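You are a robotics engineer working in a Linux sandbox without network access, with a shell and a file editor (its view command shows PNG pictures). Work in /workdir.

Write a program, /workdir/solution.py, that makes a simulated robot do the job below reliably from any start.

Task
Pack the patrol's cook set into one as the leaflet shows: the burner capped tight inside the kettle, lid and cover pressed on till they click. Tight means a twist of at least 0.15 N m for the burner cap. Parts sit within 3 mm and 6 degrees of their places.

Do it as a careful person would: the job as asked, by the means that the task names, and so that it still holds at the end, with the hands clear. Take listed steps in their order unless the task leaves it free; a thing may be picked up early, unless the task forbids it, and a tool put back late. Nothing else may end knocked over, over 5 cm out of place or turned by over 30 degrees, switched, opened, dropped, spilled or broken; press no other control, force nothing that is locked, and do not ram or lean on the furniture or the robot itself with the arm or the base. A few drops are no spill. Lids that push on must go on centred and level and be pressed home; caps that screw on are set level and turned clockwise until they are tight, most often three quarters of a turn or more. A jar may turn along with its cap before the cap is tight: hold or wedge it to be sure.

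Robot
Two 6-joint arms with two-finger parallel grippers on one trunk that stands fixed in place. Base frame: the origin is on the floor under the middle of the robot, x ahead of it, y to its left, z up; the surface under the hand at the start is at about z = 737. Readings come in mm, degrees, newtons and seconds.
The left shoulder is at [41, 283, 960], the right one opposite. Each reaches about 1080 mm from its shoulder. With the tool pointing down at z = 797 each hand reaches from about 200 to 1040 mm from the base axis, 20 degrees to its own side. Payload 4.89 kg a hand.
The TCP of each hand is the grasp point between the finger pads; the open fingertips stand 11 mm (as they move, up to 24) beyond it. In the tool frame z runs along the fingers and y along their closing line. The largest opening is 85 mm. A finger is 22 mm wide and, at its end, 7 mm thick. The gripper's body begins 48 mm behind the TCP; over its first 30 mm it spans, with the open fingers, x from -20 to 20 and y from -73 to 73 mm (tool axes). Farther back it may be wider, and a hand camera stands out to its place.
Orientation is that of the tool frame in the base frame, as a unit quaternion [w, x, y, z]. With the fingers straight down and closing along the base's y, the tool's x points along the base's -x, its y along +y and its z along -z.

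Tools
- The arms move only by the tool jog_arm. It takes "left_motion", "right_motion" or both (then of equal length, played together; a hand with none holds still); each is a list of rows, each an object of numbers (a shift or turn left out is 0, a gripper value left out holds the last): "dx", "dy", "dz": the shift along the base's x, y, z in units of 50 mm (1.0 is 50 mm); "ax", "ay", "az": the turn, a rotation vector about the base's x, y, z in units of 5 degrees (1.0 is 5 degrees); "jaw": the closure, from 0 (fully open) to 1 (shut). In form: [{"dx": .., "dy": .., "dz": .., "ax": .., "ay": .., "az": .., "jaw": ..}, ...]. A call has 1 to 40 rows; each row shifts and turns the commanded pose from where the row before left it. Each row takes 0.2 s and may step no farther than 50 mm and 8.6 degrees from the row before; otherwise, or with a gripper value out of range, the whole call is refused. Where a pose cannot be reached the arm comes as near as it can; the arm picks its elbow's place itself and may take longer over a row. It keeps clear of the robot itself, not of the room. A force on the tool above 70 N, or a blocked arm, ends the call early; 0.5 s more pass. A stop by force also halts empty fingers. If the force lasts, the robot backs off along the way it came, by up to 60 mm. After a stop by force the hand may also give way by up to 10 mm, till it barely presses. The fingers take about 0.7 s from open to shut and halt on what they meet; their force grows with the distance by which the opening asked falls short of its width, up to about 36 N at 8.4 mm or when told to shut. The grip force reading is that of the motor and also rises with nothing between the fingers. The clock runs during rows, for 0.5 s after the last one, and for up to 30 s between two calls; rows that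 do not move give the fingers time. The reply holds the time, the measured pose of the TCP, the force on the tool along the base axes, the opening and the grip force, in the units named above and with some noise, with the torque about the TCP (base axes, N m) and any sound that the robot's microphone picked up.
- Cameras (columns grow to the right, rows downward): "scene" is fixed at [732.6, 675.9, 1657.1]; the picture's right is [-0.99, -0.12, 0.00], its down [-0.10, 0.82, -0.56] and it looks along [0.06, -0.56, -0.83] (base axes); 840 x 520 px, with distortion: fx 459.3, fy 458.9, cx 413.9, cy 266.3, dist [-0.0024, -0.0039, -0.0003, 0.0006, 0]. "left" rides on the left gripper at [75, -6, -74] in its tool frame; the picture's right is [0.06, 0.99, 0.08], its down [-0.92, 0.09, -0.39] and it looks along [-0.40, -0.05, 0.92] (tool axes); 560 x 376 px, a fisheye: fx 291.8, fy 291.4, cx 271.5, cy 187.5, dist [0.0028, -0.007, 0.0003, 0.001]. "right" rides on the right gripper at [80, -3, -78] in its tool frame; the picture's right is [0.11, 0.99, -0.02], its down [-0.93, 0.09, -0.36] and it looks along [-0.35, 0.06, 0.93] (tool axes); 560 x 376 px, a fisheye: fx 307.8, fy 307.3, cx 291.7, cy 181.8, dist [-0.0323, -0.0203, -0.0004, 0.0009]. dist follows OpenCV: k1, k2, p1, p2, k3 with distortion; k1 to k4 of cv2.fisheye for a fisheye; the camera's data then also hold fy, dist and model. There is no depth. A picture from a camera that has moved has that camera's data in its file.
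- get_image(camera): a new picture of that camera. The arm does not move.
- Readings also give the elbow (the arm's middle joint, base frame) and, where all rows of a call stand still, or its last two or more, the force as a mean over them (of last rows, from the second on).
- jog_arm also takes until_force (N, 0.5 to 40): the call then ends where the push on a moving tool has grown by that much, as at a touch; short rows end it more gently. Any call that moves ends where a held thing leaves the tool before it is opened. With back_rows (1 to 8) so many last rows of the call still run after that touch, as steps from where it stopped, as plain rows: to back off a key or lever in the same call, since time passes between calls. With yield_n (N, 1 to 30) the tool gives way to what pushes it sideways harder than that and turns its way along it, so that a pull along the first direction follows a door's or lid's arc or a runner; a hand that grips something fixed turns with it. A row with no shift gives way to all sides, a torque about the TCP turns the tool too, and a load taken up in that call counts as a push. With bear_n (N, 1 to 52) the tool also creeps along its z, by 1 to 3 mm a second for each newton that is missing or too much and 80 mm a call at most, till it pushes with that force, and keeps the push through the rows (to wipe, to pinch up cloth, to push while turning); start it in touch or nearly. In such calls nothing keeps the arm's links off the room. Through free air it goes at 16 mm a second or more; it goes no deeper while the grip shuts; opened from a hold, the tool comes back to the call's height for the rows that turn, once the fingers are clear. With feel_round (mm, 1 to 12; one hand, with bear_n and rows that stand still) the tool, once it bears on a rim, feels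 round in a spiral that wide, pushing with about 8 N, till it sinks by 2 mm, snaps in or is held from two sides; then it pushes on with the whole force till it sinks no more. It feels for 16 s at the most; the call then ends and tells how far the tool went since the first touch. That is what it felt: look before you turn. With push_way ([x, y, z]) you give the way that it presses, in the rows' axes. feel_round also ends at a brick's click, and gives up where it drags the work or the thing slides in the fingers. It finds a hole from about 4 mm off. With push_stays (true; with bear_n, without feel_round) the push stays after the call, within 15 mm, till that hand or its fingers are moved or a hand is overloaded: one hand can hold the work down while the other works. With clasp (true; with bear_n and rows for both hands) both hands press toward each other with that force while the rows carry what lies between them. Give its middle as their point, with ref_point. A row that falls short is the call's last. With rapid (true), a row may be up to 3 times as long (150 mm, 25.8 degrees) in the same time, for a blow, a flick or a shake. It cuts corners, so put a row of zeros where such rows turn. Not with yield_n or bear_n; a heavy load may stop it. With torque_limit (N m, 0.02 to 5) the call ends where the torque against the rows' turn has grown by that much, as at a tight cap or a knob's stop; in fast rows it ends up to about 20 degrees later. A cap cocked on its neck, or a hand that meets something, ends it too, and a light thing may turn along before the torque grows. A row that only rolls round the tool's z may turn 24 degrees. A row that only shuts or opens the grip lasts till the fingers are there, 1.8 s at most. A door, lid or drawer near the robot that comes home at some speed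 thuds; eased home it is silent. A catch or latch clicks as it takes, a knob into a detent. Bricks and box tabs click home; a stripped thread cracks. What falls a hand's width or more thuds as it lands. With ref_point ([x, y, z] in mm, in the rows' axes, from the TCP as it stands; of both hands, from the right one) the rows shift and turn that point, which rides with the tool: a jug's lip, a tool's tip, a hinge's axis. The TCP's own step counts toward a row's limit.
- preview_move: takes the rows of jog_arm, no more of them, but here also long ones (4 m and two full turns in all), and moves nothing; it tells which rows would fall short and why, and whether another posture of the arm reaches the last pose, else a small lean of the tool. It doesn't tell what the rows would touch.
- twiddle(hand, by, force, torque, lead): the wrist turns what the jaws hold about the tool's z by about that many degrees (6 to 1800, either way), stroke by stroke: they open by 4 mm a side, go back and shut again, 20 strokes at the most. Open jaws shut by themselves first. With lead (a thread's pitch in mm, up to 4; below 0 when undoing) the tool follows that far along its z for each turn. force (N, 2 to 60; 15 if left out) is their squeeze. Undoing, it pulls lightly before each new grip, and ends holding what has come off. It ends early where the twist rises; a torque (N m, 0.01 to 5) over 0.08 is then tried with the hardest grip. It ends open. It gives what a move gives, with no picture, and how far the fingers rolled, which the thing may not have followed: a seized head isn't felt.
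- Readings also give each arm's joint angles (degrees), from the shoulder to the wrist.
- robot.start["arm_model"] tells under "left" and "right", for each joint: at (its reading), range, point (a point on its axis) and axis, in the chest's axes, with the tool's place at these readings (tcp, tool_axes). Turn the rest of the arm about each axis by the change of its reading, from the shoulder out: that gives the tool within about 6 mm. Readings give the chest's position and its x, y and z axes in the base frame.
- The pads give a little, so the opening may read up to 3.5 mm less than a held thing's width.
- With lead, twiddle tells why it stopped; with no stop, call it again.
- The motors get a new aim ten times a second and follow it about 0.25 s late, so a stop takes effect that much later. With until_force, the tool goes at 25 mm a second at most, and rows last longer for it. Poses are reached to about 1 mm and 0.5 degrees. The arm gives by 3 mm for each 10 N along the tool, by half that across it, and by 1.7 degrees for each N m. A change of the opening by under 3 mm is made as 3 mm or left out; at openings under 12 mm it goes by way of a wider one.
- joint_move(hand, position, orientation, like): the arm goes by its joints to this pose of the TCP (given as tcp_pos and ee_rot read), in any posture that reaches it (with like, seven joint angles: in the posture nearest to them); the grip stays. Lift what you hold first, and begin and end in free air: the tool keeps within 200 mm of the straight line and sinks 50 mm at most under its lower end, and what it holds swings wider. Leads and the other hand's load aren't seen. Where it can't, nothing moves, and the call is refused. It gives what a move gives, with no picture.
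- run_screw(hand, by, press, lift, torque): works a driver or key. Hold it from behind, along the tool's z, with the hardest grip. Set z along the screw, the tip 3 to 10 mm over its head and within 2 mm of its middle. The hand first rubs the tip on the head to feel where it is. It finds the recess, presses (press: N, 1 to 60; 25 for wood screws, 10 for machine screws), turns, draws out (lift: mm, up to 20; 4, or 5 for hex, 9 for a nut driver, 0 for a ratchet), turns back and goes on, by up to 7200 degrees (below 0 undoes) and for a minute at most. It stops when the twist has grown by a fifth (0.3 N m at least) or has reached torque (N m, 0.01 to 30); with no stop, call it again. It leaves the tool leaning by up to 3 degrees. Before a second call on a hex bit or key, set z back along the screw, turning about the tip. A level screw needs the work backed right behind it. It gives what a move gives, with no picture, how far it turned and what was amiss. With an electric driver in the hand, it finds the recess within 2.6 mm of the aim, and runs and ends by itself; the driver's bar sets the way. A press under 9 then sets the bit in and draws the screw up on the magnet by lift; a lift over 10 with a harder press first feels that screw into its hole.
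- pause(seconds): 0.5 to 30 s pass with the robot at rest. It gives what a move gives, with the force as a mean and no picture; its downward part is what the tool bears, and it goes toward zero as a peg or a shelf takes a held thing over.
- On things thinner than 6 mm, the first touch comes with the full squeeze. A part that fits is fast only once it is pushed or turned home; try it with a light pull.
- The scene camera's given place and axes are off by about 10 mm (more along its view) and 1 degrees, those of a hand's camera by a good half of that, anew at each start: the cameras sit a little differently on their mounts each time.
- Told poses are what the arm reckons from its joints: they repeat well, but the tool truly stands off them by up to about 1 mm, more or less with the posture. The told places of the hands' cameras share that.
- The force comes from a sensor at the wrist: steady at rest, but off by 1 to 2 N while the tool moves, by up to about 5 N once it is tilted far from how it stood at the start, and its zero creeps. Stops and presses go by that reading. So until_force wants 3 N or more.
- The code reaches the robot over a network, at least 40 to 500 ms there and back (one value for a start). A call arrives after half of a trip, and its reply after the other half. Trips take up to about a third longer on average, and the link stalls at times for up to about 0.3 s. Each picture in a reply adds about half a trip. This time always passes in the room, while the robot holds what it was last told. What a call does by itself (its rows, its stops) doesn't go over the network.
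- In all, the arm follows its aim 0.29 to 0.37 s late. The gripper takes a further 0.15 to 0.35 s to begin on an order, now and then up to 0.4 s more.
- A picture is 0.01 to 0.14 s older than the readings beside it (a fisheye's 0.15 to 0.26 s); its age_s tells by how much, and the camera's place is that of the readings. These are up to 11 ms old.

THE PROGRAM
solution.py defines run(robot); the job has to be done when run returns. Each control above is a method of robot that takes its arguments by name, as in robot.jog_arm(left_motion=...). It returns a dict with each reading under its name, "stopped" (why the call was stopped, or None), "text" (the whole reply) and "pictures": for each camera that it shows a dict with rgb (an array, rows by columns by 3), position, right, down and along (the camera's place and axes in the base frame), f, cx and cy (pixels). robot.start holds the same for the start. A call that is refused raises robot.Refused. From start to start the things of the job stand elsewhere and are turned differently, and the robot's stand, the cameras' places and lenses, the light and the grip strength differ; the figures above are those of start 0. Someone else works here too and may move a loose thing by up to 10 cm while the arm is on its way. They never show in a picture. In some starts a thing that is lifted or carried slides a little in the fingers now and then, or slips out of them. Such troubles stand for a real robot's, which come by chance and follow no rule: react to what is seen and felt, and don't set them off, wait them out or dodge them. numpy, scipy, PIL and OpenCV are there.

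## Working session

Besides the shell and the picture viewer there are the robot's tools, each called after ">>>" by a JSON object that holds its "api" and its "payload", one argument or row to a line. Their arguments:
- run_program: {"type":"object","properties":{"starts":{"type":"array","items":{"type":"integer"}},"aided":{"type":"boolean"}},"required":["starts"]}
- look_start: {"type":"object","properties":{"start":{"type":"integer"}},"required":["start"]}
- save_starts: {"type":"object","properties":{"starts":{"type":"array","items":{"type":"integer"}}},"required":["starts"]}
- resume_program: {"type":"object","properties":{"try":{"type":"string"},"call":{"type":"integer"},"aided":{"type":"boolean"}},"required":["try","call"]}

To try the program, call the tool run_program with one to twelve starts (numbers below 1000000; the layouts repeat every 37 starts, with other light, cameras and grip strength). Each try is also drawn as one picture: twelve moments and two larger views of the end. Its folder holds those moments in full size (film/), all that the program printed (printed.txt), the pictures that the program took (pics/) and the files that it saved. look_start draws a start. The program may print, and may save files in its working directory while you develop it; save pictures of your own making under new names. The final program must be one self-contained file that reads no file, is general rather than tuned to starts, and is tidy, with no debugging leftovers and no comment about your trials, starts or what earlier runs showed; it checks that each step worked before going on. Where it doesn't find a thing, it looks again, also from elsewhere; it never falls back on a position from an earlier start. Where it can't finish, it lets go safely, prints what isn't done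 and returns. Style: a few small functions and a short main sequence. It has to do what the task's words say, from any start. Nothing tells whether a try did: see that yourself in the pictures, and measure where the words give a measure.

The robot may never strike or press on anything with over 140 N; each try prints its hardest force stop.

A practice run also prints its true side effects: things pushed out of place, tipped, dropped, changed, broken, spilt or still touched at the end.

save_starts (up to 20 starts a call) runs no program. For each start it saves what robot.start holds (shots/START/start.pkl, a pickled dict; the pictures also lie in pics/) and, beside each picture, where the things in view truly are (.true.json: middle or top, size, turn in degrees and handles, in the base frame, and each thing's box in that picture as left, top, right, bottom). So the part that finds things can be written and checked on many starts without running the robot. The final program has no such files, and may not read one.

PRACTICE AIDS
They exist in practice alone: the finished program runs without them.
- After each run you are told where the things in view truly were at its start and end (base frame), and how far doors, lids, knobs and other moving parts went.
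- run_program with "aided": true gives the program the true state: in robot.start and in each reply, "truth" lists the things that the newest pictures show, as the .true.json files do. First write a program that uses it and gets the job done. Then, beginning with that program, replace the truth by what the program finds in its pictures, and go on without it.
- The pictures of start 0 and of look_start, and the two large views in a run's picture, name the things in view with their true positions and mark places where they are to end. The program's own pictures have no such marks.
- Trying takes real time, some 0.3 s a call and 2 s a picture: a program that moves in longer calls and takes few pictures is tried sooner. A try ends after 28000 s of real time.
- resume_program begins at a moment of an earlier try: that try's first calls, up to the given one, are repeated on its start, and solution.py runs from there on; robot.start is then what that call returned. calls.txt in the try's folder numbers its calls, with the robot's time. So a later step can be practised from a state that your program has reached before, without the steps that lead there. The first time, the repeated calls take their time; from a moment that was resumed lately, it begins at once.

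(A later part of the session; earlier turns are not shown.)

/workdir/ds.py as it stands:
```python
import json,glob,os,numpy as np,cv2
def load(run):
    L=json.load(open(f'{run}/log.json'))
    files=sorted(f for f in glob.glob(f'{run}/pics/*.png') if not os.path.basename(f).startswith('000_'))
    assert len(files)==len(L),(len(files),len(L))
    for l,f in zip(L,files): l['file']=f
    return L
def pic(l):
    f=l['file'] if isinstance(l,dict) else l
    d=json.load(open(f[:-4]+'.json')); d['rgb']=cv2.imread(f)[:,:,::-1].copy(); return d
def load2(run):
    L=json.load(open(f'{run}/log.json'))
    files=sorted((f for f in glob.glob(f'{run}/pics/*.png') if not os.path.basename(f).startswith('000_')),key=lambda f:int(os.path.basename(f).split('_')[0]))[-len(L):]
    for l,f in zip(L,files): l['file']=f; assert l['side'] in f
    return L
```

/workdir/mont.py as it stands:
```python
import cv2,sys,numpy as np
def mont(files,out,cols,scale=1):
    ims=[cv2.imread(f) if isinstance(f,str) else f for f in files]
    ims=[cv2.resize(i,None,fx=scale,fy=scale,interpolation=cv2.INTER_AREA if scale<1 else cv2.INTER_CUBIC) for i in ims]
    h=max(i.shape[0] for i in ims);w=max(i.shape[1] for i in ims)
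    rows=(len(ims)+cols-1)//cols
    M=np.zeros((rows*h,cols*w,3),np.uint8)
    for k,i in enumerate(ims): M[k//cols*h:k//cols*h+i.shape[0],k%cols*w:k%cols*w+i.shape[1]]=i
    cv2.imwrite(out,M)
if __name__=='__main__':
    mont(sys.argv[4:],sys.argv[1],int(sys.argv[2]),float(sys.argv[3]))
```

```bash
cd /workdir && sed -n 315,560p cand.py
```

```text
        for start, end in zip([self.aim, *poses], poses):
            count = int(max(np.linalg.norm((end - start)[:3]) / step, abs(end - start)[3:].sum() / min(step, 8))) + 1
            way += [self.within_reach(pose) for pose in np.linspace(start, end, count + 1)[1:]]
        rows = [row_between(a, b) for a, b in zip(way, way[1:])] + [{'dx': 0} for _ in range(rest)]
        if gap is not None:
            rows[0]['jaw'] = float(max(1 - gap / 85, 0))
        for first in range(0, len(rows), 40):
            self.reply = self.robot.jog_arm(**{f'{self.side}_motion': rows[first:first + 40]}, **limits)
            self.heard += str(self.reply.get('heard') or '')
            if self.reply['stopped'] or 'out of reach' in self.reply['text']:
                self.aim = self.pose
                return self.reply['stopped'] or 'out of reach'
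        miss = self.pose - way[-1]
        pushing = miss[2] > 1 and self.read('ft_force')[2] > 2
        self.aim = way[-1] + (.5 * miss if poses and not pushing else 0)

    def move(self, *poses, **options):
        if stopped := self.play(poses, **options):
            raise Trouble(stopped)

    def travel(self, pose, height, **options):
        """Goes to the pose, crossing over at this height at least."""
        here = self.aim
        self.move(here + UP * max(height - here[2], 0), pose + UP * max(height - pose[2], 0), pose, **options)

    def settle(self, pose):
        """Goes to a pose nearby as exactly as the arm can."""
        for _ in range(5):
            if np.linalg.norm((self.pose - pose) * [1, 1, .5, .5, .3, .3]) > .45:
                self.move(pose)

    def feel(self, pose, slowly=10):
        """Goes down toward the pose, the last part slowly, till it touches; returns the height left."""
        heights = np.arange(0, np.clip(self.aim[2] - pose[2], 1, slowly), 1.2)[::-1]
        self.play([pose + height * UP for height in heights], step=2.5, rest=0, until_force=3.5)
        return self.pose[2] - pose[2]

    def push(self, force):
        """Changes the downward push to this force, making up for the way the arm gives."""
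        give = np.r_[.083 * unit(self.heading(self.aim)), .58, 0, 0, 0]
        for share in (.7, 1):
            self.play([self.aim - share * give * (force - self.read('ft_force')[2])], step=4)

    def open_to(self, gap):
        self.play([], gap=gap, rest=4)

    def look(self):
        return View(self.robot.get_image(camera=self.side)['pictures'][self.side], self.camera_error)


class Grasp(namedtuple('Grasp', 'arm part depth twist side lean')):
    """A way to hold a part: yaw from the arm's heading, side of the wall, outward lean."""

    def pose(self, foot, slide=np.zeros(5)):
        """The hand's pose with the part upright at foot, after a slide (shift, tilt) in the fingers."""
        part, yaw = self.part, self.arm.heading(foot) + self.twist
        depth = self.depth - 5 * np.sin(np.radians(self.lean))
        pinched = foot + np.r_[self.side * part.wall * unit(yaw + 90), part.height - depth]
        pad = slide[:3] + [-6 * np.sign(self.lean), 0, fingertip(part.width)]
        rotation = attitude([yaw, self.lean, 0]) * Rotation.from_rotvec([*-slide[3:], 0], degrees=True)
        return np.r_[pinched - rotation.apply(pad), angles(rotation, yaw)]

    def foot(self):
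        """Where the held part's foot is now."""
        pose, hand = self.pose(self.part.foot), self.arm.aim
        return hand[:3] + (attitude(hand) * attitude(pose).inv()).apply(self.part.foot - pose[:3])

    def reaches(self, foot):
        return self.arm.stretch(self.pose(foot)) < REACH

    def holds(self):
        return max(1.2, self.part.width - 4) < self.arm.read('finger_gap') < self.part.width + 4

    def seen_slide(self):
        """How the part lies in the fingers, by the hand's camera."""
        view, hand, part = self.arm.look(), self.arm.pose, self.part

        def pixels_of(_, slide):
            held = self.pose(part.foot, slide)
            turn = (attitude(held) * attitude(hand).inv()).as_matrix()
            return view.project((outline(part.rings) + part.foot - held[:3]) @ turn + hand[:3])

        tilt = part.radius / 20
        return fit([view], part.rings, pixels_of, np.zeros(5), [.3, .5, 3, tilt, tilt],
                   (8, 6, 4, 3, 2, 2, 1.5, 1.5, 1, 1))


# ---------------------------------------------------------------- the table and what stands on it

class Bench:
    """Knows where the parts are, and finds them again."""
    GRID = grid_between((330, -830), (1200, 830), 2.5)

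    def __init__(self, robot):
        self.arms = [Arm(robot, 'left'), Arm(robot, 'right')]
        self.working = self.arms[0]
        self.parts = {part.name: part for part in cook_set()}
        self.stack = [self.parts['stand']]
        self.z = 740.     # the table's rough height, till it is seen and felt
        self.areas = []
        for part in self.parts.values():
            part.foot = np.array([0, 0, self.z])

    def standing(self, but=()):
        """Rows of x, y, radius and top of the parts."""
        return np.array([[*part.foot[:2], part.radius, part.foot[2] + part.height]
                         for part in self.parts.values() if part not in but])

    def room(self, points, but=()):
        """Distance from each point to each part."""
        others = self.standing(but)
        return apart(points[..., None, :], others) - others[:, 2]

    def nested(self, part):
        """Whether the part has been set into the stand."""
        return part.foot[2] > self.z + 1

    def note(self, part, place):
        """Takes down a part's new place; what is packed in it has moved along."""
        shift = np.r_[place - part.foot[:2], 0]
        for each in self.stack[self.stack.index(part):] if part in self.stack else [part]:
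            each.foot = each.foot + shift

    def note_stack(self, place):
        for part in self.stack:
            self.note(part, place)

    def visible(self, part):
        """A copy of the part with those of its edges that show."""
        return replace(part, rings=part.rims if part in self.stack[:-1] else part.rings)

    def nearest_arm(self, part):
        return min(self.arms, key=lambda arm: apart(arm.base, part.foot))

    def park(self, but=None):
        for arm in self.arms:
            aside = np.array([480, 640 * arm.sign, self.z + 300, 0, 0, 0])
            if arm is not but and apart(arm.pose, aside) > 20:
                arm.travel(aside, self.z + 150, step=45)

    def go(self, arm, pose, gap=85):
        """Takes the empty hand to a pose, over the parts and with the other hand out of its way."""
        self.park(but=arm)
        self.working = arm
        arm.travel(pose, max(self.z + 105, self.standing()[:, 3].max() + 35), gap=gap)

    def overviews(self, yaw):
        """Views from high up that cover the table."""
        for arm in self.arms:
            for x, y, lean in ((560, 150, 0), (700, 120, 0), (860, 180, -15),
                               (860, 480, -15), (660, 500, 0), (500, 450, 0)):
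                self.go(arm, np.array([x + 10 * arm.sign, y * arm.sign, self.z + 345, yaw * arm.sign, lean, 0]))
                yield arm.look()

    def find(self, views, parts, slack=1):
        """Places the parts where the views show them best; returns those that they don't show."""
        scores = {part: match(views, part, self.GRID, slack) for part in parts}
        while scores:
            best = max(scores, key=lambda part: scores[part].max())
            if scores[best].max() < SEEN:
                break
            self.note(best, self.GRID.reshape(-1, 2)[scores.pop(best).argmax()])
            for part, score in scores.items():
                score[apart(self.GRID, best.foot) < best.radius + part.radius - 10] = 0
        return list(scores)

    def calibrate(self, views, parts, z_spread, blurs):
        """Fits the cameras' mounts, the table's height, the set's size and the parts' places."""
        rings = [ring for part in parts for ring in part.rims]
        owners = [index for index, part in enumerate(parts) for _ in part.rims]
        points, (left, right) = outline(rings), (arm.camera_error for arm in self.arms)

        def feet(values):
            return np.c_[values[14:].reshape(-1, 2), np.full(len(parts), values[12])]

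        def pixels_of(view, values):
            return view.project(points * values[13] + feet(values)[owners, None],
                                values[:6] if view.error is left else values[6:12])

        guess = np.r_[left, right, self.z, 1, np.ravel([part.foot[:2] for part in parts])]
        spread = [1, 1, 1, 6, 6, 6] * 2 + [z_spread, .03] + [10, 10] * len(parts)
        values = fit(views, rings, pixels_of, guess, spread, blurs)
        left[:], right[:], self.z = values[:6], values[6:12], values[12]
        for part, foot in zip(parts, feet(values)):
            part.foot = foot
        for part in self.parts.values():
            part.foot[2] = self.z
            part.resize(values[13])

    def outline_areas(self, views):
        """Marks what is surely table: the parts' spread, and from there up to the near edge and the ends."""
        def votes(angle, span=200):
            before = (rims @ unit(angle)).min() + 10 - self.GRID @ unit(angle)
            return np.histogram(before, span // 5, (0, span), weights=(lines * np.exp(-2j * np.radians(angle))).real)[0]

        def to_edge(points, angle, span=200):
            edge = (rims @ unit(angle)).min() - max(5 * votes(angle, span).argmax() - 35, 0)
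            return np.vstack([points, points - np.outer(points @ unit(angle) - edge, unit(angle))])

        lines = mean_edges(views, self.GRID, self.z)
        rims = np.vstack([outline([(r, 0, 0)])[0, :, :2] + [x, y] for x, y, r, _ in self.standing()])
        ahead = max(np.arange(-40, 40, .25), key=lambda angle: votes(angle).max())
        middle = to_edge(rims, ahead)
        lines *= self.GRID @ unit(ahead) > (middle @ unit(ahead)).min()
        ends = [to_edge(middle[middle @ unit(angle) < (rims @ unit(angle)).min() + 200], angle, 300)
                for angle in (ahead - 90, ahead + 90)]
        self.areas = [ConvexHull(points).equations for points in (middle, *ends)]

    def inside(self, points):
        """How far each point lies inside what is surely table."""
        return -np.min([(points @ area[:, :2].T + area[:, 2]).max(-1) for area in self.areas], 0)

    def spots(self, radius):
        """Places where a thing of this radius stands wholly on the table."""
        points = self.GRID[::3, ::3].reshape(-1, 2)
        return points[self.inside(points) > radius - 2]

    def touch_table(self, arm):
        spots = self.spots(30)
        cost = np.maximum(60 - self.room(spots).min(1), 0) * 20 + abs(apart(spots, arm.base) - 700)
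        for _ in range(3):
            spot = spots[cost.argmin()]
            pose = np.r_[spot, self.z + fingertip(0), arm.heading(spot), 0, 0]
            self.go(arm, pose + 90 * UP, gap=0)
            if arm.feel(pose + 18 * UP, slowly=1) < 3 and arm.feel(pose - 22 * UP, slowly=40) > 3:
                return arm.pose[2] - fingertip(0)
            cost[apart(spots, spot) < 120] = np.inf
        raise Hopeless('the table top could not be felt')

    def views_around(self, arm):
        """Close views of a part from all sides, which show how the camera sits on the hand."""
        part = min(self.parts.values(), key=lambda part: abs(apart(part.foot, arm.base) - 600) - 2 * part.radius)
        for yaw in arm.heading(part.foot) + np.linspace(-150, 150, 5):
            self.go(arm, np.r_[part.foot[:2] + 25 * unit(yaw), self.z + 125, yaw, 0, 0])
            yield arm.look()

    def survey(self):
        """Finds all parts. The billies differ by size alone, so the others give the scale first."""
        parts, views = list(self.parts.values()), []
        distinct = [self.parts[name] for name in ('stand', 'cover', 'lid', 'simmer ring', 'flame ring')]
        for yaw in (0, 40, -40):
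            views += self.overviews(yaw)
            missing = self.find(views, distinct, slack=4)
            if len(missing) < 3:
                self.calibrate(views, [p for p in distinct if p not in missing], 10, (8, 8, 6, 6, 4, 4, 3, 2, 2))
                missing = self.find(views, parts)
```

```bash
cd /workdir && sed -n 560,790p cand.py
```

```text
                missing = self.find(views, parts)
            if not missing:
                break
        else:
            raise Hopeless('not found: ' + ', '.join(part.name for part in missing))
        self.outline_areas(views)
        heights = []
        for arm in self.arms[::-1]:
            heights.append(self.touch_table(arm))
            views += self.views_around(arm)
        self.z = np.mean(heights) if np.ptp(heights) < 3 else min(heights)
        self.calibrate(views, parts, .01, (10, 8, 6, 4, 3, 2, 2, 1.5, 1.5, 1, 1))

    def look_round(self, but=None, first_yaw=0):
        """Finds the loose parts anew, and the stand by the innermost billy in it; returns the views."""
        loose = [part for part in self.parts.values() if part not in (*self.stack, but)]
        pot = self.visible(self.stack[:4][-1])
        for part in loose:
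            part.foot[2] = self.z
        views = []
        for yaw in (first_yaw, 40):
            views += self.overviews(yaw)
            if not (missing := self.find(views, loose + [pot])):
                self.note_stack(pot.foot[:2])
                return views
        raise Hopeless('not found upright on the table: ' + ', '.join(part.name for part in missing))

    def close_view(self, arm, part):
        """A view from straight above the part, with the hand leaning so that all of it shows."""
        top = part.foot[2] + part.height
        z = max(top + 2.6 * part.radius, self.standing()[:, 3].max() + 115)
        lean = max(np.degrees(np.arctan2(part.radius + 14, z - top)) - arm.sight_behind, 0)
        turns = [[yaw, lean, 0] for yaw in arm.heading(part.foot) + arm.sign * np.arange(0, 161, 20)]
        poses = [np.r_[[*part.foot[:2], z] - attitude(turn).apply(arm.camera_place), turn] for turn in turns]
        self.go(arm, min(poses, key=lambda pose: max(arm.stretch(pose), REACH)))
        return arm.look()

    def confirm(self, arm, *parts):
        """Measures places from close above the first part; it is trouble if one has moved."""
        view = self.close_view(arm, parts[0])
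        for part in parts:
            if part in self.stack and part.tint != GREY:
                silhouette = replace(part, rings=[(*max(part.rings)[:2], -1)], tint=ANY)
                place, score = locate(view.filtered(part.tint), silhouette, 12)
            else:
                place, score = locate(view, self.visible(part), 8)
            if score < (SEEN / 2 if self.nested(part) else SEEN):
                self.look_round()
                raise Trouble(f'the {part.name} was not where it had been')
            self.note(part, place)

    def check_way(self, arm, start, end):
        """Looks down on the loose parts beside a way, and closer at those that seem to have been moved."""
        way = np.linspace(start, end, 12)
        self.go(arm, np.array([640, way[:, 1].mean(), self.z + 345, 0, 0, 0]))
        view = arm.look()
        for part in self.parts.values():
            loose = part not in self.stack and not self.nested(part)
            if loose and apart(way, part.foot).min() < part.radius + 220 and locate(view, part, 8)[1] < SEEN:
                self.confirm(self.nearest_arm(part), part)


# ---------------------------------------------------------------- handling

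def clearance(bench, grasp, foot):
    """Least distance of the open fingers, the gripper and its camera from the other parts."""
    half, tip = grasp.part.width / 2 + 8, fingertip(grasp.part.width)
    sections = [(0, 11, half + 7), (20, 12, half + 13), (38, 14, half + 17), (48, 19, half + 32),
                (62, 20, 72), (95, 38, 30), (150, 42, 30), (200, 42, 30), (260, 60, 40)]
    hull = [[x * deep, y * wide, tip - up] for up, deep, wide in sections for x in (-1, 0, 1) for y in (-1, 1)]
    hull += [[x, y, -55] for x in (65, 100) for y in (-22, 22)]
    pose, others = grasp.pose(foot), bench.standing(but=[grasp.part])
    points = (attitude(pose).apply(hull) + pose[:3])[:, None]
    others = others[apart(others, foot) > 15]
    return np.maximum(apart(points, others) - others[:, 2], points[..., 2] - others[:, 3]).min(initial=99)


def choose_grasp(bench, arms, part, depth, twist):
    """The most upright grasp that one of the arms reaches, clear of the neighbours and near this twist."""
    lifted = np.r_[part.foot[:2], bench.z + 95]
    if bench.nested(part):
        depth = part.depth - (part.drop if part.wall else 0)
    for lean in (0, 10, 18, 26, 34, 42):
        grasps = [Grasp(arm, part, part.deep if lean else depth, turn, side, lean)
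                  for arm in arms for turn in range(-160, 161, 10) for side in (-1, 1)
                  if not lean or abs(turn) > 120]
        gaps = {grasp: clearance(bench, grasp, part.foot) for grasp in grasps if grasp.reaches(lifted)}
        if max(gaps.values(), default=0) > 2:
            return max((grasp for grasp in gaps if gaps[grasp] > 2),
                       key=lambda grasp: 6 * min(gaps[grasp], 14) - .5 * abs(grasp.twist - twist)
                       - .3 * max(grasp.arm.stretch(grasp.pose(lifted)), 600)
                       - 200 * (bench.nested(part) and grasp.arm is not bench.working))
    raise Trouble(f'no hand can get at the {part.name}')


def grip(bench, grasp):
    """Takes hold of the part, after a last look at whether it still stands there."""
    arm, part = grasp.arm, grasp.part
    pose = grasp.pose(part.foot)
    above = pose + (grasp.depth + 7) * UP
    bench.go(arm, above, gap=max(part.width + (4.5 if bench.nested(part) else 13), 13))
    arm.settle(above)
    if not bench.nested(part):
        place, score = locate(arm.look(), part, 12)
        if score < SEEN / 2 or apart(place, part.foot) > 3.5:
            raise Trouble('it has moved')
    if arm.feel(pose, slowly=1) > 2:
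        raise Trouble('the fingers met something')
    arm.settle(pose)
    arm.open_to(0)
    if not grasp.holds():
        raise Trouble('the fingers did not close on it')


def route(bench, grasp, start, end, margin):
    """Places for the held part's foot: low over the bare table, and round the others or else over them."""
    def heights(points):
        gaps = np.maximum(bench.room(points, but=[part]) - part.radius - margin, 0)
        tops = bench.standing(but=[part])[:, 3] - gaps * (1 - grasp.lean / 60)
        sag = .45 * part.wall
        return tops.max(-1, initial=bench.z) + margin + sag

    part, vias = grasp.part, bench.spots(grasp.part.radius)
    vias = np.vstack([start, vias[apart(vias, grasp.arm.base) < 850]])
    cost = sum(apart(vias, place) * (heights(np.linspace(vias, place, 12)).mean(0) - bench.z + 20)
               for place in (start, end))
    via = vias[cost.argmin()]
    way = np.vstack([np.linspace(a, b, int(apart(a, b) / 20) + 2) for a, b in ((start, via), (via, end))])
    return np.c_[way, maximum_filter1d(heights(way), 3)]


def carry(bench, grasp, foot, margin=15):
    """Carries the held part to where it is about to enter its place."""
    arm, start = grasp.arm, grasp.foot()
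    way = route(bench, grasp, start[:2], foot[:2], margin)
    twists = np.linspace(arm.aim[3] - arm.heading(start), grasp.twist, len(way))
    poses = [grasp._replace(twist=twist).pose(place) for twist, place in zip(twists, way)]
    if grasp.part.radius < 40:
        poses.append(grasp.pose(foot) + (margin + 4) * UP)
    arm.move(*poses, step=24)


def setting_pose(grasp, foot, misjudged):
    """The hand's pose that sets the part upright at foot, allowing for how it has slid in the fingers."""
    slide, lever = grasp.seen_slide() - misjudged, np.radians(grasp.part.radius)
    if np.linalg.norm(slide * [1, 1, 0, lever, lever]) < 1.6:
        slide *= [0, 0, 1, 0, 0]   # too small to tell from noise
    slide[2] = max(slide[2], 0)
    return grasp.pose(foot, slide)


def goes_in(grasp, pose):
    """Lowers the held part to its drop above the pose; if it lands on a rim instead, lifts it clear again."""
    arm, drop = grasp.arm, grasp.part.drop
    if not grasp.holds():
        raise Trouble('it slipped out')
    arm.settle(pose + UP * (arm.aim[2] - pose[2]))
    arm.feel(pose + (drop or -5) * UP)
    height = arm.pose[2] - pose[2] - drop
    if not -4 < height < 14:
        raise Trouble(f'it came to rest {height:.0f} mm off its height')
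    if height > 2:
        arm.move(arm.aim + 5 * UP)
    elif grasp.part.wall:
        swing = .19 * drop * grasp.side * unit(pose[3] + 90)   # a pot that is let go lands nearer the hand
        arm.settle(pose + np.r_[-swing, height + drop + .3, 0, 0, 0])
    return height <= 2


def set_down(grasp, foot, misjudged):
    """Lowers the held part at foot till it touches, however it hangs in the fingers."""
    grasp.arm.feel(setting_pose(grasp, foot, misjudged) - 12 * UP, slowly=17)


def insert(grasp, foot, misjudged):
    """Lowers the held part into its place at foot, feeling round in widening circles for the way in."""
    along_pads = (grasp.seen_slide() - misjudged) * [1, 0, 1, 0, np.radians(grasp.part.radius)]
    if not grasp.part.wall and np.linalg.norm(along_pads) > 2.5:
        raise Trouble('it has slid in the fingers')   # the camera cannot tell which way
    above = grasp.arm.aim
    for asides in ([(0, 0)], [(0, 0), *1.2 * unit(np.arange(0, 360, 60)).T], 2.4 * unit(np.arange(30, 360, 45)).T):
        pose = setting_pose(grasp, foot, misjudged)
        if any(goes_in(grasp, pose + np.r_[aside, 0, 0, 0, 0]) for aside in asides):
            return
        grasp.arm.move(above, step=10)
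    raise Trouble('it would not go in')


def let_go(arm, rise):
    """Opens a little and draws the fingers off, then narrows them so that they catch nothing."""
    arm.open_to(max(arm.read('finger_gap') + 4.5, 13))
    arm.play([arm.aim + rise * UP], step=4)
    if arm.read('finger_gap') > 45:
        arm.open_to(40)


def transfer(bench, grasp, foot):
    """Picks the part up and sets it down at foot; if that fails, leaves it ready for another try."""
    arm, part = grasp.arm, grasp.part
    lifted = np.r_[foot[:2], bench.z + 95]
    turned = [grasp._replace(twist=twist) for twist in range(-160, 161, 10)]
    placing = min(turned, key=lambda other: abs(other.twist - grasp.twist) + .5 * abs(other.twist)
                  - 1e4 * other.reaches(lifted) - 40 * min(clearance(bench, other, foot), 8))
    if not placing.reaches(lifted):
        raise Trouble('its place is out of reach')
    grip(bench, grasp)
    misjudged = grasp.seen_slide()
    try:
        carry(bench, placing, foot)
        lower = insert if foot[2] > bench.z else set_down
        lower(placing, foot, misjudged)
        part.foot = foot
    except Trouble:
        arm.open_to(0)
        if grasp.holds():
            carry(bench, grasp, part.foot, margin=35)
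            set_down(grasp, part.foot, misjudged)
        elif apart(arm.pose, placing.pose(foot)) < 15:
            part.foot = foot
        elif part.name in SMOOTH_TOP:
            set_upright(bench, part)
        raise
    let_go(arm, grasp.depth + 3)


def nudge(bench, grasp, shift):
    """Lifts a packed part just clear and sets it down shifted."""
    rise = .7 if grasp.part.wall else 3
    grip(bench, grasp)
    for change in ([0, 0, rise], [*shift, rise], [*shift, .7]):
        grasp.arm.settle(grasp.pose(grasp.part.foot + change))
```

```bash
cd /workdir && ls && ls exp && ls -d */ | head -30 && cat exp/hc.py && cat audit.py
```

```text
__pycache__
audit.py
cal0.pkl
cal1.pkl
cand.py
dev.py
ds.py
ed.py
exp
geo.pkl
hist.py
main.py
mont.py
pics
runs
sh.sh
shots
solution.py
start0
summ.py
t_area.py
t_burn.py
t_cap.py
t_col.py
t_crop.py
t_det.py
t_fall.py
t_find.py
t_geo.py
t_geo2.py
t_geo3.py
t_glance.py
t_hand.py
t_leaf.py
t_leaf2.py
t_lie.py
t_loc.py
t_mc.py
t_mid.py
t_moved.py
t_noise.py
t_plan.py
t_reach.py
t_room.py
t_scr.py
t_slide.py
t_slide2.py
t_slip.py
t_stack.py
t_stand.py
t_top.py
t_turn.py
t_wall.py
t_when.py
tab.py
tab2.py
tr.sh
truth.py
v
vis0.py
vis1.py
which.py
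__pycache__
a1.py
area_113.npz
area_114.npz
area_115.npz
area_116.npz
area_117.npz
area_118.npz
area_119.npz
area_120.npz
area_121.npz
area_122.npz
area_123.npz
area_124.npz
area_125.npz
area_126.npz
area_127.npz
area_128.npz
area_129.npz
area_130.npz
area_131.npz
area_132.npz
area_133.npz
area_134.npz
area_135.npz
area_136.npz
area_137.npz
area_138.npz
area_139.npz
area_140.npz
area_141.npz
area_142.npz
area_143.npz
area_144.npz
area_145.npz
area_146.npz
area_147.npz
area_149.npz
cfg.json
e1.py
e2.py
e3.py
e4.py
e5.py
e6.py
harness.py
hc.py
lib.py
main_v1.py
main_v2.py
main_v3.py
main_v4.py
main_v5.py
main_v6.py
main_v7.py
main_v8.py
nl.py
peek.py
r167.py
sl.py
sq.py
sq2.py
st.py
tp.py
which.json
__pycache__/
exp/
pics/
runs/
shots/
start0/
v/
import sys
sys.path.insert(0,'/workdir')
import dev
def run(robot): dev.run(robot,'/workdir/cand.py')
"""Measures a finished try from its saved pictures alone."""
import sys,glob,os,json,pickle,numpy as np,cv2,main as m
from dataclasses import replace
from ds import pic
from mont import mont
def audit(d):
    F=sorted((f for f in glob.glob(d+'/pics/*.png') if not os.path.basename(f).startswith('000_')),key=lambda f:int(os.path.basename(f).split('_')[0]))
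    class Rb: start=pickle.load(open('shots/0/start.pkl','rb'))
    b=m.Bench(Rb); V=lambda f: m.View(pic(f),b.arms['right' in os.path.basename(f)].camera_error)
    views=[V(f) for f in F[:12]]; P=b.parts; parts=list(P.values())
    dis=[P[n] for n in('stand','cover','lid','simmer ring','flame ring')]
    miss=b.find(views,dis,slack=4); b.calibrate(views,[p for p in dis if p not in miss],10,(8,8,6,6,4,4,3,2,2)); b.find(views,parts)
    b.calibrate(views+[V(f) for f in F[12:22]],parts,10,(10,8,6,4,3,2,2,1.5,1.5,1,1))
    pos=[np.array(json.load(open(f[:-4]+'.json'))['position']) for f in F]; end=pos[-1]
    near=[f for f,p in zip(F,pos) if m.apart(p,end)<15][::-1]
    def loc(v,n,at,span=8):
        p=P[n]; p.foot=np.r_[at[:2],b.z+p.seat-(1.8 if n=='cover' else 3 if n=='cap' else 0)]
        if n=='stand': return m.locate(v.filtered(p.tint),replace(p,rings=[(*max(p.rings)[:2],-1)],tint=m.ANY),span)
        return m.locate(v,replace(p,rings=p.rims),span)
    out=[];ims=[]; it=iter(near)
    for top,ref,names in (('cover',None,[]),('lid','stand',['large billy','small billy','lid']),('simmer ring','kettle',['simmer ring']),('cap','kettle',['cap']),('flame ring','kettle',['flame ring'])):
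        for f in it:
            v=V(f); at,s=loc(v,top,v.position)
            if s>.3 and (top!='cap' or loc(v,'simmer ring',at)[1]<.25): break
        else: out.append(f'NO {top}'); break
        c=v.project(np.r_[at,b.z+60][None])[0]; ims.append(cv2.resize(cv2.getRectSubPix(cv2.imread(f),(330,330),tuple(map(float,c))),(190,190),interpolation=cv2.INTER_AREA))
        if ref:
            o=loc(v,ref,at)[0]; Q={n:loc(v,n,o,4.5)[0]-o for n in names}
            out+=[f'{n.split()[0]} {np.hypot(*q):.1f}' for n,q in Q.items()]
            if top=='lid':
                A=np.array([[0,0],*Q.values()]); out.append('|'); lid=Q['lid']
            elif top!='flame ring': out.append(f'(abs {np.hypot(*(Q[top]+lid)):.1f})')
    ims+=[np.zeros((190,190,3),np.uint8)]*(5-len(ims)); im=np.hstack(ims[::-1]); cv2.putText(im,d.split('start')[1],(3,15),0,.55,(0,0,255),2)
    print(d[5:],f"scale {P['stand'].radius/82.8:.3f} cover-stand z should be {55*P['stand'].radius/82.8:.1f} |",*out,flush=True); return im
if __name__=='__main__':
    mont([audit(d) for d in sorted(sum((glob.glob(f'runs/{a}*') for a in sys.argv[1:]),[]))],'v/m.png',2)
```

```bash
cd /workdir && ls runs | tail -16 && tail -40 runs/059_start207/printed.txt | cut -c1-220; cat dev.py | head -80
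```

```text
053_start189
054_start189
055_start194
056_start189
056_start194
056_start201
056_start202
056_start203
056_start204
056_start205
056_start206
057_start201
058_start201
059_start201
059_start204
059_start207
299s #113 STAGED medium billy 5
365s #144 small billy: stopped in row 5 (right hand): the held thing left the tool; the commanded pose is now the measured one; trying again
526s #220 STAGED burner 8
548s #227 burner: stopped in row 27 (left hand): the held thing left the tool; the commanded pose is now the measured one; trying again
586s #246 STAGED burner -7
614s #255 burner: it has slid in the fingers; trying again
649s #273 STAGED burner -3
712s #304 STAGED flame ring -7
748s #315 flame ring: it has slid in the fingers; trying again
778s #330 STAGED flame ring 3
813s #341 flame ring: it has slid in the fingers; trying again
900s #386 STAGED cap 8
1046s #471 cap: it would not go in; trying again
1071s #485 STAGED cap -4
1095s #494 cap: it has slid in the fingers; trying again
1124s #510 STAGED cap 2
1360s #612 STAGED simmer ring -8
1389s #621 simmer ring: it has slid in the fingers; trying again
1424s #640 STAGED simmer ring 3
1454s #649 simmer ring: it has slid in the fingers; trying again
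1561s #702 STAGED lid -5
1590s #711 lid: it has slid in the fingers; trying again
1618s #725 STAGED lid 2.5
1825s #816 STAGED cover -8
1852s #825 cover: it has slid in the fingers; trying again
1879s #839 STAGED cover 5
1907s #848 cover: it has slid in the fingers; trying again
1945s #869 STAGED cover -2.7
END calls 903 pictures 212 time 2022 cpu 45
"""Development harness: runs a program file with logging."""
import importlib.util, json, time, traceback, functools, inspect, shutil
import numpy as np
np.set_printoptions(precision=2,suppress=True,linewidth=200)
FULL={'cooker stand':'stand','camp kettle':'kettle','spirit burner':'burner','burner cap':'cap','camp kettle lid':'lid','cooker cover':'cover','cook set leaflet':'leaflet'}
def load(path):
    shutil.copy(path,'main_used.py')
    spec=importlib.util.spec_from_file_location('prog','main_used.py'); m=importlib.util.module_from_spec(spec)
    import sys; sys.modules['prog']=m; spec.loader.exec_module(m); return m
class Proxy:
    def __init__(s,robot):
        s.r=robot; s.start=robot.start; s.Refused=robot.Refused; s.n=0; s.t=robot.start.get('time',0); s.T={}; s.depth=0; s.pics=[]; s.moves=[]
        s.f=open('trace.txt','w',buffering=1); s.take(robot.start); s.last=robot.start; s.ctx=[]
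    def take(s,g):
        seen={FULL.get(t['name'],t['name']):t for t in g.get('truth') or []}; s.T.update(seen); return seen
    def log(s,*a): print('  '*s.depth+' '.join(str(x) for x in a),file=s.f)
    def jog_arm(s,**k):
        s.n+=1; side='left' if 'left_motion' in k else 'right'; rows=k[side+'_motion']
        g=s.r.jog_arm(**k); s.t=g['time']; s.last=g
        s.moves.append(dict(call=s.n,side=side,rows=[[r.get(a,0) for a in('dx','dy','dz','ax','ay','az')] for r in rows],tcp=g[side+'_tcp_pos'],rot=g[side+'_ee_rot'],gap=g[side+'_finger_gap'],stopped=g['stopped']))
        tot=np.sum([[r.get(a,0) for a in('dx','dy','dz','ax','ay','az')] for r in rows],0)*[50,50,50,5,5,5]
        jaw=[round(85*(1-r['jaw']),1) for r in rows if 'jaw' in r]
        s.log(f'#{s.n} {s.t:.1f}s',side[0].upper()+('R' if len([1 for a in k if 'motion' in a])>1 else ''),len(rows),tot.round(1).tolist(),jaw or '',{a:b for a,b in k.items() if 'motion' not in a} or '','->',g[side+'_tcp_pos'],'F',g[side+'_ft_force'],'Tz',g[side+'_torque'][2],'gap',g[side+'_finger_gap'],('STOP '+g['stopped'][:90]) if g['stopped'] else '',('HEARD '+str(g.get('heard'))) if g.get('heard') else '')
        return g
    def get_image(s,camera):
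        s.n+=1; g=s.r.get_image(camera=camera); seen=s.take(g)
        s.pics.append(dict(call=s.n,side=camera,ctx=list(s.ctx),truth=dict(s.T),seen=list(seen),tcp=s.last.get(camera+'_tcp_pos'),rot=s.last.get(camera+'_ee_rot'),gap=s.last.get(camera+'_finger_gap'),cal=s.bench and dict(z=s.bench.z,scale=s.bench.parts['stand'].radius/82.8,err=s.bench.arms[camera=='right'].camera_error.tolist(),feet={n:p.foot.tolist() for n,p in s.bench.parts.items()})))
        s.log(f'#{s.n} picture {len(s.pics)}',camera); return g
    def __getattr__(s,name):
        f=getattr(s.r,name)
        def call(**k):
            s.n+=1; g=f(**k); s.log(f'#{s.n}',name,k,g.get('stopped'),g.get('heard')); return g
        return call
def brief(x):
    n=type(x).__name__
    if n=='Part': return f'<{x.name} {np.round(x.foot,1).tolist()}>'
    if n=='Arm': return x.side
    if n in('Bench','View','function'): return ''
    if n in('Grasp','Pivot'): return 'Grasp('+','.join(brief(v) for v in x)+')'
    if isinstance(x,np.ndarray): return str(x.round(2).tolist()) if x.size<10 and x.dtype!=object else f'arr{x.shape}'
    if isinstance(x,(float,np.floating)): return f'{x:.2f}'
    if isinstance(x,(list,tuple)): return '['+','.join(filter(None,(v.name if type(v).__name__=='Part' else brief(v) for v in x)))+']'
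    return str(x)
def trace(px,owner,name,after=None):
    if not hasattr(owner,name): return
    f=getattr(owner,name)
    @functools.wraps(f)
    def g(*a,**k):
        head=name+'('+', '.join(filter(None,[brief(x) for x in a]+[f'{p}={brief(v)}' for p,v in k.items()]))+')'
        px.log('>',head); px.depth+=1; px.ctx.append(head); t=time.process_time()
        try: r=f(*a,**k)
        except BaseException as e:
            px.depth-=1; px.ctx.pop(); px.log('<!',name,type(e).__name__,e); raise
        px.depth-=1; px.ctx.pop(); px.log('<',name,brief(r) if r is not None else '',after(r,*a,**k) if after else '')
        return r
    setattr(owner,name,g)
def attach(robot,path='/workdir/main.py'):
    m=load(path); px=Proxy(robot); px.bench=None
    def err(part,xy):
        t=px.T.get(part.name); return '' if t is None else f'ERR {np.round(xy[:2]-np.array(t["centre"][:2]),1).tolist()} tilt {t["tilt"]} z {t["foot_top_z"]}'
    def state(r,b,*a,**k):
        px.bench=b
        return f'z {b.z:.1f} scale {b.parts["stand"].radius/82.8:.4f} cam {[x.camera_error.round(2).tolist() for x in b.arms]}'+''.join('\n'+'  '*(px.depth+2)+brief(p)+' '+err(p,p.foot) for p in b.parts.values())
    def stack(r,b,part,*a,**k):
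        s0=px.T.get('stand')
        out='STACK '+' '.join(f'{p.name.split()[0]}{np.round(p.foot[:2]-b.stack[0].foot[:2],1).tolist()}' for p in b.stack[1:])
        if s0: out+='\n'+'  '*px.depth+'  TRUE  '+' '.join(f'{p.name.split()[0]}{(np.array(px.T[p.name]["centre"][:2])-s0["centre"][:2]).tolist()}' for p in b.stack[1:] if p.name in px.T)
        return out
    trace(px,m,'locate',lambda r,v,part,*a,**k: err(part,r[0]))
    for n in('calibrate','look_round'): trace(px,m.Bench,n,state)
    for n in('find','touch_table','survey','confirm','close_view','check_way','park'): trace(px,m.Bench,n) if n!='park' else None
    trace(px,m.Bench,'outline_areas',lambda r,b,*a: np.savez('area.npz',*b.areas) or '')
    trace(px,m.Grasp,'seen_slide',lambda r,g,*a,**k: (lambda t: f'true {t["centre"]} tilt {t["tilt"]} z {t["foot_top_z"]}' if t else '')(px.T.get(g.part.name)))
    trace(px,m,'pack',stack); trace(px,m,'centre',stack)
    skip={'locate','pack','centre','row_between','run','unit','apart','grid_between','attitude','angles','outline','fingertip','ring_kernel','match','fit','cook_set','clearance','route','mean_edges','match_lying'}
    for n,f in list(vars(m).items()):
        if inspect.isfunction(f) and f.__module__=='prog' and n not in skip: trace(px,m,n)
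    for k,f in getattr(m,'FASTENERS',{}).items(): m.FASTENERS[k]=getattr(m,f.__name__)
    m.print=lambda *a: (px.log('PRINT',*a),print(f'{px.t:.0f}s #{px.n}',*a))
    return m,px
```

```bash
cd /workdir && cat exp/sq2.py; cat exp/sl.py; cat t_when.py
```

```text
import sys,json
sys.path.insert(0,'/workdir')
import dev, numpy as np
C=json.load(open('/workdir/exp/cfg.json'))
def body(m,px):
    b=dev.rebuild(m,px,C['run'],C['packed'],C['at']); b.working=b.arms[0]
    def show():
        b.confirm(b.working,b.stack[0]); v=b.working.look(); s=b.stack[0].foot; T=px.T; out=[]
        for p in b.stack[1:5]:
            q=m.replace(p,rings=p.rims,foot=np.r_[s[:2]+np.array(T[p.name]['centre'][:2])-T['stand']['centre'][:2],p.foot[2]]); out.append(f'{p.name[:2]}{(m.locate(v,q,2)[0]-s[:2]).round(1)}')
        print(b.working.side,'seen',*out,'| true',*[f"{p.name[:2]}{(np.array(T[p.name]['centre'][:2])-T['stand']['centre'][:2]).astype(int)}" for p in b.stack[1:5]],'stand',s[:2].round(1),T['stand']['centre'][:2])
    show()
    for side,flank in C['rounds']:
        m.FLANK=flank; b.working=b.arms[side]; print('flank',flank); m.square_up(b); show()
    b.park()
def run(robot): dev.run(robot,'/workdir/cand.py',body=body)
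import sys,json
sys.path.insert(0,'/workdir')
import dev, numpy as np
C=json.load(open('/workdir/exp/cfg.json'))
def body(m,px):
    real=m.Grasp.seen_slide; todo={k:list(v) for k,v in C['slides'].items()}
    def slid(g):
        r=real(g)
        if sys._getframe(1).f_code.co_name=='transfer' and not any('relocate' in c for c in px.ctx) and todo.get(g.part.name):
            s=todo[g.part.name].pop(0); m.print('STAGED',g.part.name,s)
            a=g.arm; a.open_to(max(g.part.width+8,13)); a.move(a.aim+np.r_[s*m.unit(a.aim[3]),0,0,0,0]); a.open_to(0)
        return r
    m.Grasp.seen_slide=slid
    m.run(px)
def run(robot): dev.run(robot,'/workdir/cand.py',body=body)
import sys,glob,os,json,pickle,numpy as np,cv2,main as m
from dataclasses import replace
from ds import pic
d='runs/'+sys.argv[1]
F=sorted((f for f in glob.glob(d+'/pics/*.png') if not os.path.basename(f).startswith('000_')),key=lambda f:int(os.path.basename(f).split('_')[0]))
class Rb: start=pickle.load(open('shots/0/start.pkl','rb'))
b=m.Bench(Rb); V=lambda f: m.View(pic(f),b.arms['right' in os.path.basename(f)].camera_error)
views=[V(f) for f in F[:12]]; P=b.parts; parts=list(P.values())
dis=[P[n] for n in('stand','cover','lid','simmer ring','flame ring')]
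miss=b.find(views,dis,slack=4); b.calibrate(views,[p for p in dis if p not in miss],10,(8,8,6,6,4,4,3,2,2)); b.find(views,parts)
b.calibrate(views+[V(f) for f in F[12:22]],parts,10,(10,8,6,4,3,2,2,1.5,1.5,1,1))
pos=[np.array(json.load(open(f[:-4]+'.json'))['position']) for f in F]; end=pos[-1]
def loc(v,n,at,span=8):
    p=P[n]; p.foot=np.r_[at[:2],b.z+p.seat]
    if n=='stand': return m.locate(v.filtered(p.tint),replace(p,rings=[(*max(p.rings)[:2],-1)],tint=m.ANY),span)
    return m.locate(v,replace(p,rings=p.rims),span)
for f,p in zip(F,pos):
    if m.apart(p,end)<30 and 235<p[2]-b.z<275:
        v=V(f); o,s=loc(v,'stand',p,15); print(os.path.basename(f),o.round(1),round(s,2),*[f'{n[:2]}{(r[0]-o).round(1)} {r[1]:.2f}' for n in('large billy','medium billy','small billy','kettle') for r in [loc(v,n,o,4.5)] if r[1]>.15])
```

```bash
cd /workdir && awk '/> square_up/,/< square_up/' runs/059_start207/trace.txt | cut -c1-230 | head -120; python3 t_when.py 059_start207 | tail -14
```

```text
> square_up()
  > persist(<small billy [787.3, 46.9, 757.1]>)
    > confirm(left, <stand [786.7, 47.3, 745.5]>)
      > close_view(left, <stand [786.7, 47.3, 745.5]>)
        #758 1686.1s L 6 [-0.2, 5.1, 49.5, 1.5, -1.6, 0.1] [85.0]  -> [834.7, 85.7, 917.4] F [-0.3, 0.6, -1.3] Tz -0.01 gap 85.2  
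        #759 picture 186 left
      < close_view  
      > locate(<stand [786.7, 47.3, 745.5]>, 12)
      < locate [[786.78, 47.16],0.73] ERR [0.8, 0.2] tilt 0 z [745.0, 793.0]
    < confirm  
    > push_rims_in(left, -152.79)
      #760 1694.6s L 30 [34.1, 3.4, -84.8, 1.4, 1.0, -194.9] [0.0]  -> [869.5, 89.3, 831.7] F [-0.9, 0.2, -0.3] Tz -0.04 gap 0.0  
      #761 1696.3s L 3 [-0.3, 0.0, 0.3, 0.0, 0.0, 0.1]   -> [869.4, 89.3, 831.8] F [-0.9, 0.4, -0.5] Tz -0.04 gap 0.0  
      #762 1697.8s L 3 [-0.2, 0.0, 0.3, 0.0, 0.0, 0.0]   -> [869.4, 89.3, 831.8] F [-0.8, 0.4, -0.8] Tz -0.04 gap 0.0  
      #763 1699.4s L 3 [-0.2, 0.0, 0.3, 0.0, 0.0, 0.0]   -> [868.4, 89.5, 833.0] F [-0.6, 0.8, -0.7] Tz -0.06 gap 0.0  
      #764 1700.9s L 3 [0.3, -0.1, -0.3, 0.0, 0.0, 0.0]   -> [869.0, 89.3, 832.4] F [-0.9, 0.2, -0.5] Tz -0.04 gap 0.0  
      #765 1704.7s L 14 [-8.9, -4.5, -10.0, 0.0, 0.0, 0.0]  {'until_force': 12} -> [860.3, 84.9, 822.3] F [-0.7, 0.5, -1.0] Tz -0.07 gap 0.0  
      #766 1708.3s L 13 [-5.2, -2.6, 7.9, 0.0, 0.0, 0.0]  {'until_force': 12} -> [855.5, 82.2, 830.8] F [-0.1, 0.5, -1.0] Tz -0.04 gap 0.0  
      #767 1711.7s L 12 [-5.4, -2.6, 7.3, -0.2, 0.1, 0.1]  {'until_force': 12} -> [850.7, 79.9, 838.1] F [-0.2, -0.1, -0.7] Tz -0.04 gap 0.0  
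    < push_rims_in  
    > push_rims_in(left, -62.79)
      #768 1716.0s L 17 [-105.7, 49.6, -5.6, 0.1, -0.0, 90.1] [0.0]  -> [744.7, 128.6, 832.4] F [-1.4, 1.3, -0.9] Tz -0.03 gap 0.0  
      #769 1717.6s L 3 [-0.1, 0.3, -0.0, -0.1, -0.1, -0.1]   -> [744.5, 129.2, 832.5] F [-0.6, 1.2, -0.7] Tz -0.02 gap 0.0  
      #770 1721.4s L 14 [4.6, -8.8, -10.1, 0.1, -0.0, -0.0]  {'until_force': 12} -> [748.8, 120.5, 822.5] F [-1.0, 1.9, -0.9] Tz -0.04 gap 0.0  
      #771 1725.0s L 13 [2.8, -5.1, 7.8, 0.1, -0.0, -0.0]  {'until_force': 12} -> [751.5, 115.8, 830.3] F [-0.8, 0.6, -1.3] Tz -0.04 gap 0.0  
      #772 1728.5s L 13 [2.8, -5.4, 7.5, 0.1, -0.0, -0.0]  {'until_force': 12} -> [753.3, 110.3, 838.1] F [-1.0, 1.8, -1.3] Tz -0.03 gap 0.0  
    < push_rims_in  
    > push_rims_in(left, 27.21)
      #773 1732.9s L 17 [-49.2, -105.3, -5.6, 0.0, 0.0, 90.0] [0.0]  -> [704.5, 4.1, 832.9] F [-0.3, 1.3, -1.0] Tz 0.02 gap 0.0  
      #774 1734.5s L 3 [0.1, 0.4, -0.3, -0.0, -0.0, 0.2]   -> [704.8, 5.1, 832.3] F [-0.8, 0.6, -1.4] Tz 0.0 gap 0.0  
      #775 1738.3s L 14 [8.8, 4.5, -10.0, -0.0, -0.0, -0.1]  {'until_force': 12} -> [713.6, 9.6, 822.7] F [-1.4, 0.1, -0.6] Tz -0.02 gap 0.0  
      #776 1741.9s L 13 [5.0, 2.6, 7.7, -0.0, -0.1, -0.1]  {'until_force': 12} -> [718.4, 11.5, 830.7] F [-0.9, 1.3, -1.4] Tz 0.01 gap 0.0  
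      #777 1745.3s L 12 [5.3, 3.0, 7.3, -0.0, -0.0, -0.1]  {'until_force': 12} -> [723.4, 14.5, 837.9] F [-0.6, 0.2, -0.9] Tz -0.01 gap 0.0  
    < push_rims_in  
    > push_rims_in(left, 117.21)
      #778 1749.7s L 17 [105.4, -49.6, -5.5, -0.0, -0.1, 90.1] [0.0]  -> [828.9, -34.5, 832.5] F [0.0, 0.0, -0.9] Tz -0.02 gap 0.0  
      #779 1751.3s L 3 [0.1, -0.2, -0.1, -0.0, 0.2, 0.0]   -> [828.9, -34.5, 832.5] F [-0.1, 0.1, -1.0] Tz -0.01 gap 0.0  
      #780 1752.8s L 3 [0.1, -0.2, -0.1, -0.0, 0.2, 0.0]   -> [829.1, -34.6, 831.9] F [0.1, 0.0, -0.9] Tz -0.03 gap 0.0  
      #781 1754.4s L 3 [-0.0, -0.2, 0.2, -0.1, -0.0, 0.0]   -> [829.1, -34.6, 831.9] F [0.0, 0.1, -0.7] Tz -0.02 gap 0.0  
      #782 1756.0s L 3 [-0.0, -0.2, 0.2, -0.1, -0.0, 0.0]   -> [829.1, -35.4, 833.2] F [0.0, 0.3, -0.9] Tz -0.04 gap 0.0  
      #783 1757.5s L 3 [-0.0, 0.2, -0.4, 0.2, -0.1, 0.0]   -> [829.1, -34.6, 832.1] F [-0.2, 0.5, -0.7] Tz -0.01 gap 0.0  
      #784 1761.3s L 14 [-4.6, 8.7, -9.9, -0.1, -0.0, 0.0]  {'until_force': 12} -> [824.7, -26.6, 822.4] F [0.0, 0.0, -1.1] Tz -0.04 gap 0.0  
      #785 1764.9s L 13 [-2.7, 5.3, 7.8, -0.0, 0.2, 0.0]  {'until_force': 12} -> [822.4, -21.4, 830.2] F [-0.1, 0.2, -0.4] Tz -0.02 gap 0.0  
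      #786 1768.5s L 13 [-2.9, 5.4, 7.6, -0.1, -0.0, 0.0]  {'until_force': 12} -> [819.9, -16.0, 838.4] F [0.4, -0.3, 0.2] Tz -0.05 gap 0.0  
    < push_rims_in  
    > confirm(left, <stand [786.8, 47.2, 745.5]>, <small billy [786.8, 47.2, 757.1]>)
      > close_view(left, <stand [786.8, 47.2, 745.5]>)
        #787 1772.3s L 14 [15.5, 102.1, 78.8, 2.9, -0.7, -74.9] [85.0]  -> [834.3, 86.2, 917.0] F [-0.4, 0.4, -1.4] Tz -0.02 gap 85.2  
        #788 picture 187 left
      < close_view  
      > locate(<stand [786.8, 47.2, 745.5]>, 12)
      < locate [[786.94, 47.29],0.75] ERR [0.9, 0.3] tilt 0 z [745.0, 793.0]
      > locate(<small billy [786.9, 47.3, 757.1]>, 8)
      < locate [[789.1, 47.03],0.72] ERR [1.1, 0.0] tilt 0 z [756.0, 816.0]
    < confirm  
  < persist  
< square_up  
155_right.png [786.3  47.3] 0.67 la[-0.6  0.8] 0.55 me[0.7 0. ] 0.68 sm[-2.9  0.8] 0.37 ke[4.7 2.3] 0.34
160_right.png [786.5  47.2] 0.67 la[-0.6  0.8] 0.55 me[ 0.8 -0. ] 0.68 sm[-3.   0.9] 0.37 ke[4.3 2. ] 0.35
180_right.png [786.6  47.4] 0.69 la[-0.5  0.7] 0.54 me[ 0.8 -0. ] 0.66 sm[-3.   0.9] 0.37 ke[4.4 2.1] 0.33
213_right.png [786.4  47.3] 0.7 la[-0.6  0.7] 0.46 me[2.8 1.6] 0.42 sm[ 0.6 -0.5] 0.64 ke[-1.1 -2. ] 0.28
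215_right.png [786.5  47.5] 0.7 la[-0.7  0.7] 0.51 me[-3.4 -1.1] 0.44 sm[ 0.6 -0.5] 0.61 ke[ 1.1 -0.1] 0.33
221_left.png [786.8  46.9] 0.72 la[-0.7  0.8] 0.51 me[-3.3 -1.1] 0.41 sm[ 0.6 -0.6] 0.57 ke[ 1.1 -0.5] 0.33
245_left.png [786.4  47.1] 0.72 la[-0.7  0.8] 0.51 me[3.1 2.1] 0.44 sm[ 0.5 -0.4] 0.71 ke[ 0.3 -0.4] 0.76
817_left.png [786.5  46.9] 0.73 la[-0.4  0.6] 0.51 me[ 1.2 -0.2] 0.49 sm[ 2.3 -1.4] 0.69 ke[ 2.  -2.3] 0.37
847_left.png [786.7  47.1] 0.74 la[-0.   0.5] 0.59 me[-2.3 -1.8] 0.45 sm[ 2.2 -0.3] 0.73 ke[ 1.8 -1.2] 0.38
849_left.png [786.7  47.1] 0.75 la[-0.1  0.5] 0.59 me[-2.3 -1.7] 0.45 sm[ 2.1 -0.3] 0.74 ke[ 1.9 -1.2] 0.38
863_left.png [786.7  46.9] 0.71 la[-0.1  0.5] 0.58 me[ 2.  -3.2] 0.45 sm[ 2.2 -0.3] 0.72 ke[ 0.8 -0.1] 0.37
867_left.png [786.7  47. ] 0.73 la[-0.1  0.4] 0.58 me[ 1.2 -3.3] 0.45 sm[ 2.2 -0.3] 0.73 ke[ 0.8 -0.1] 0.37
891_left.png [786.8  46.8] 0.74 la[-0.1  0.5] 0.59 me[-0.8 -3. ] 0.47 sm[ 2.2 -0.3] 0.74 ke[ 0.8 -0.1] 0.37
915_left.png [786.9  47. ] 0.69 la[-0.1  0.5] 0.57 me[-2.3 -1.8] 0.45 sm[ 2.1 -0.3] 0.72 ke[ 0.8 -0.2] 0.36
```

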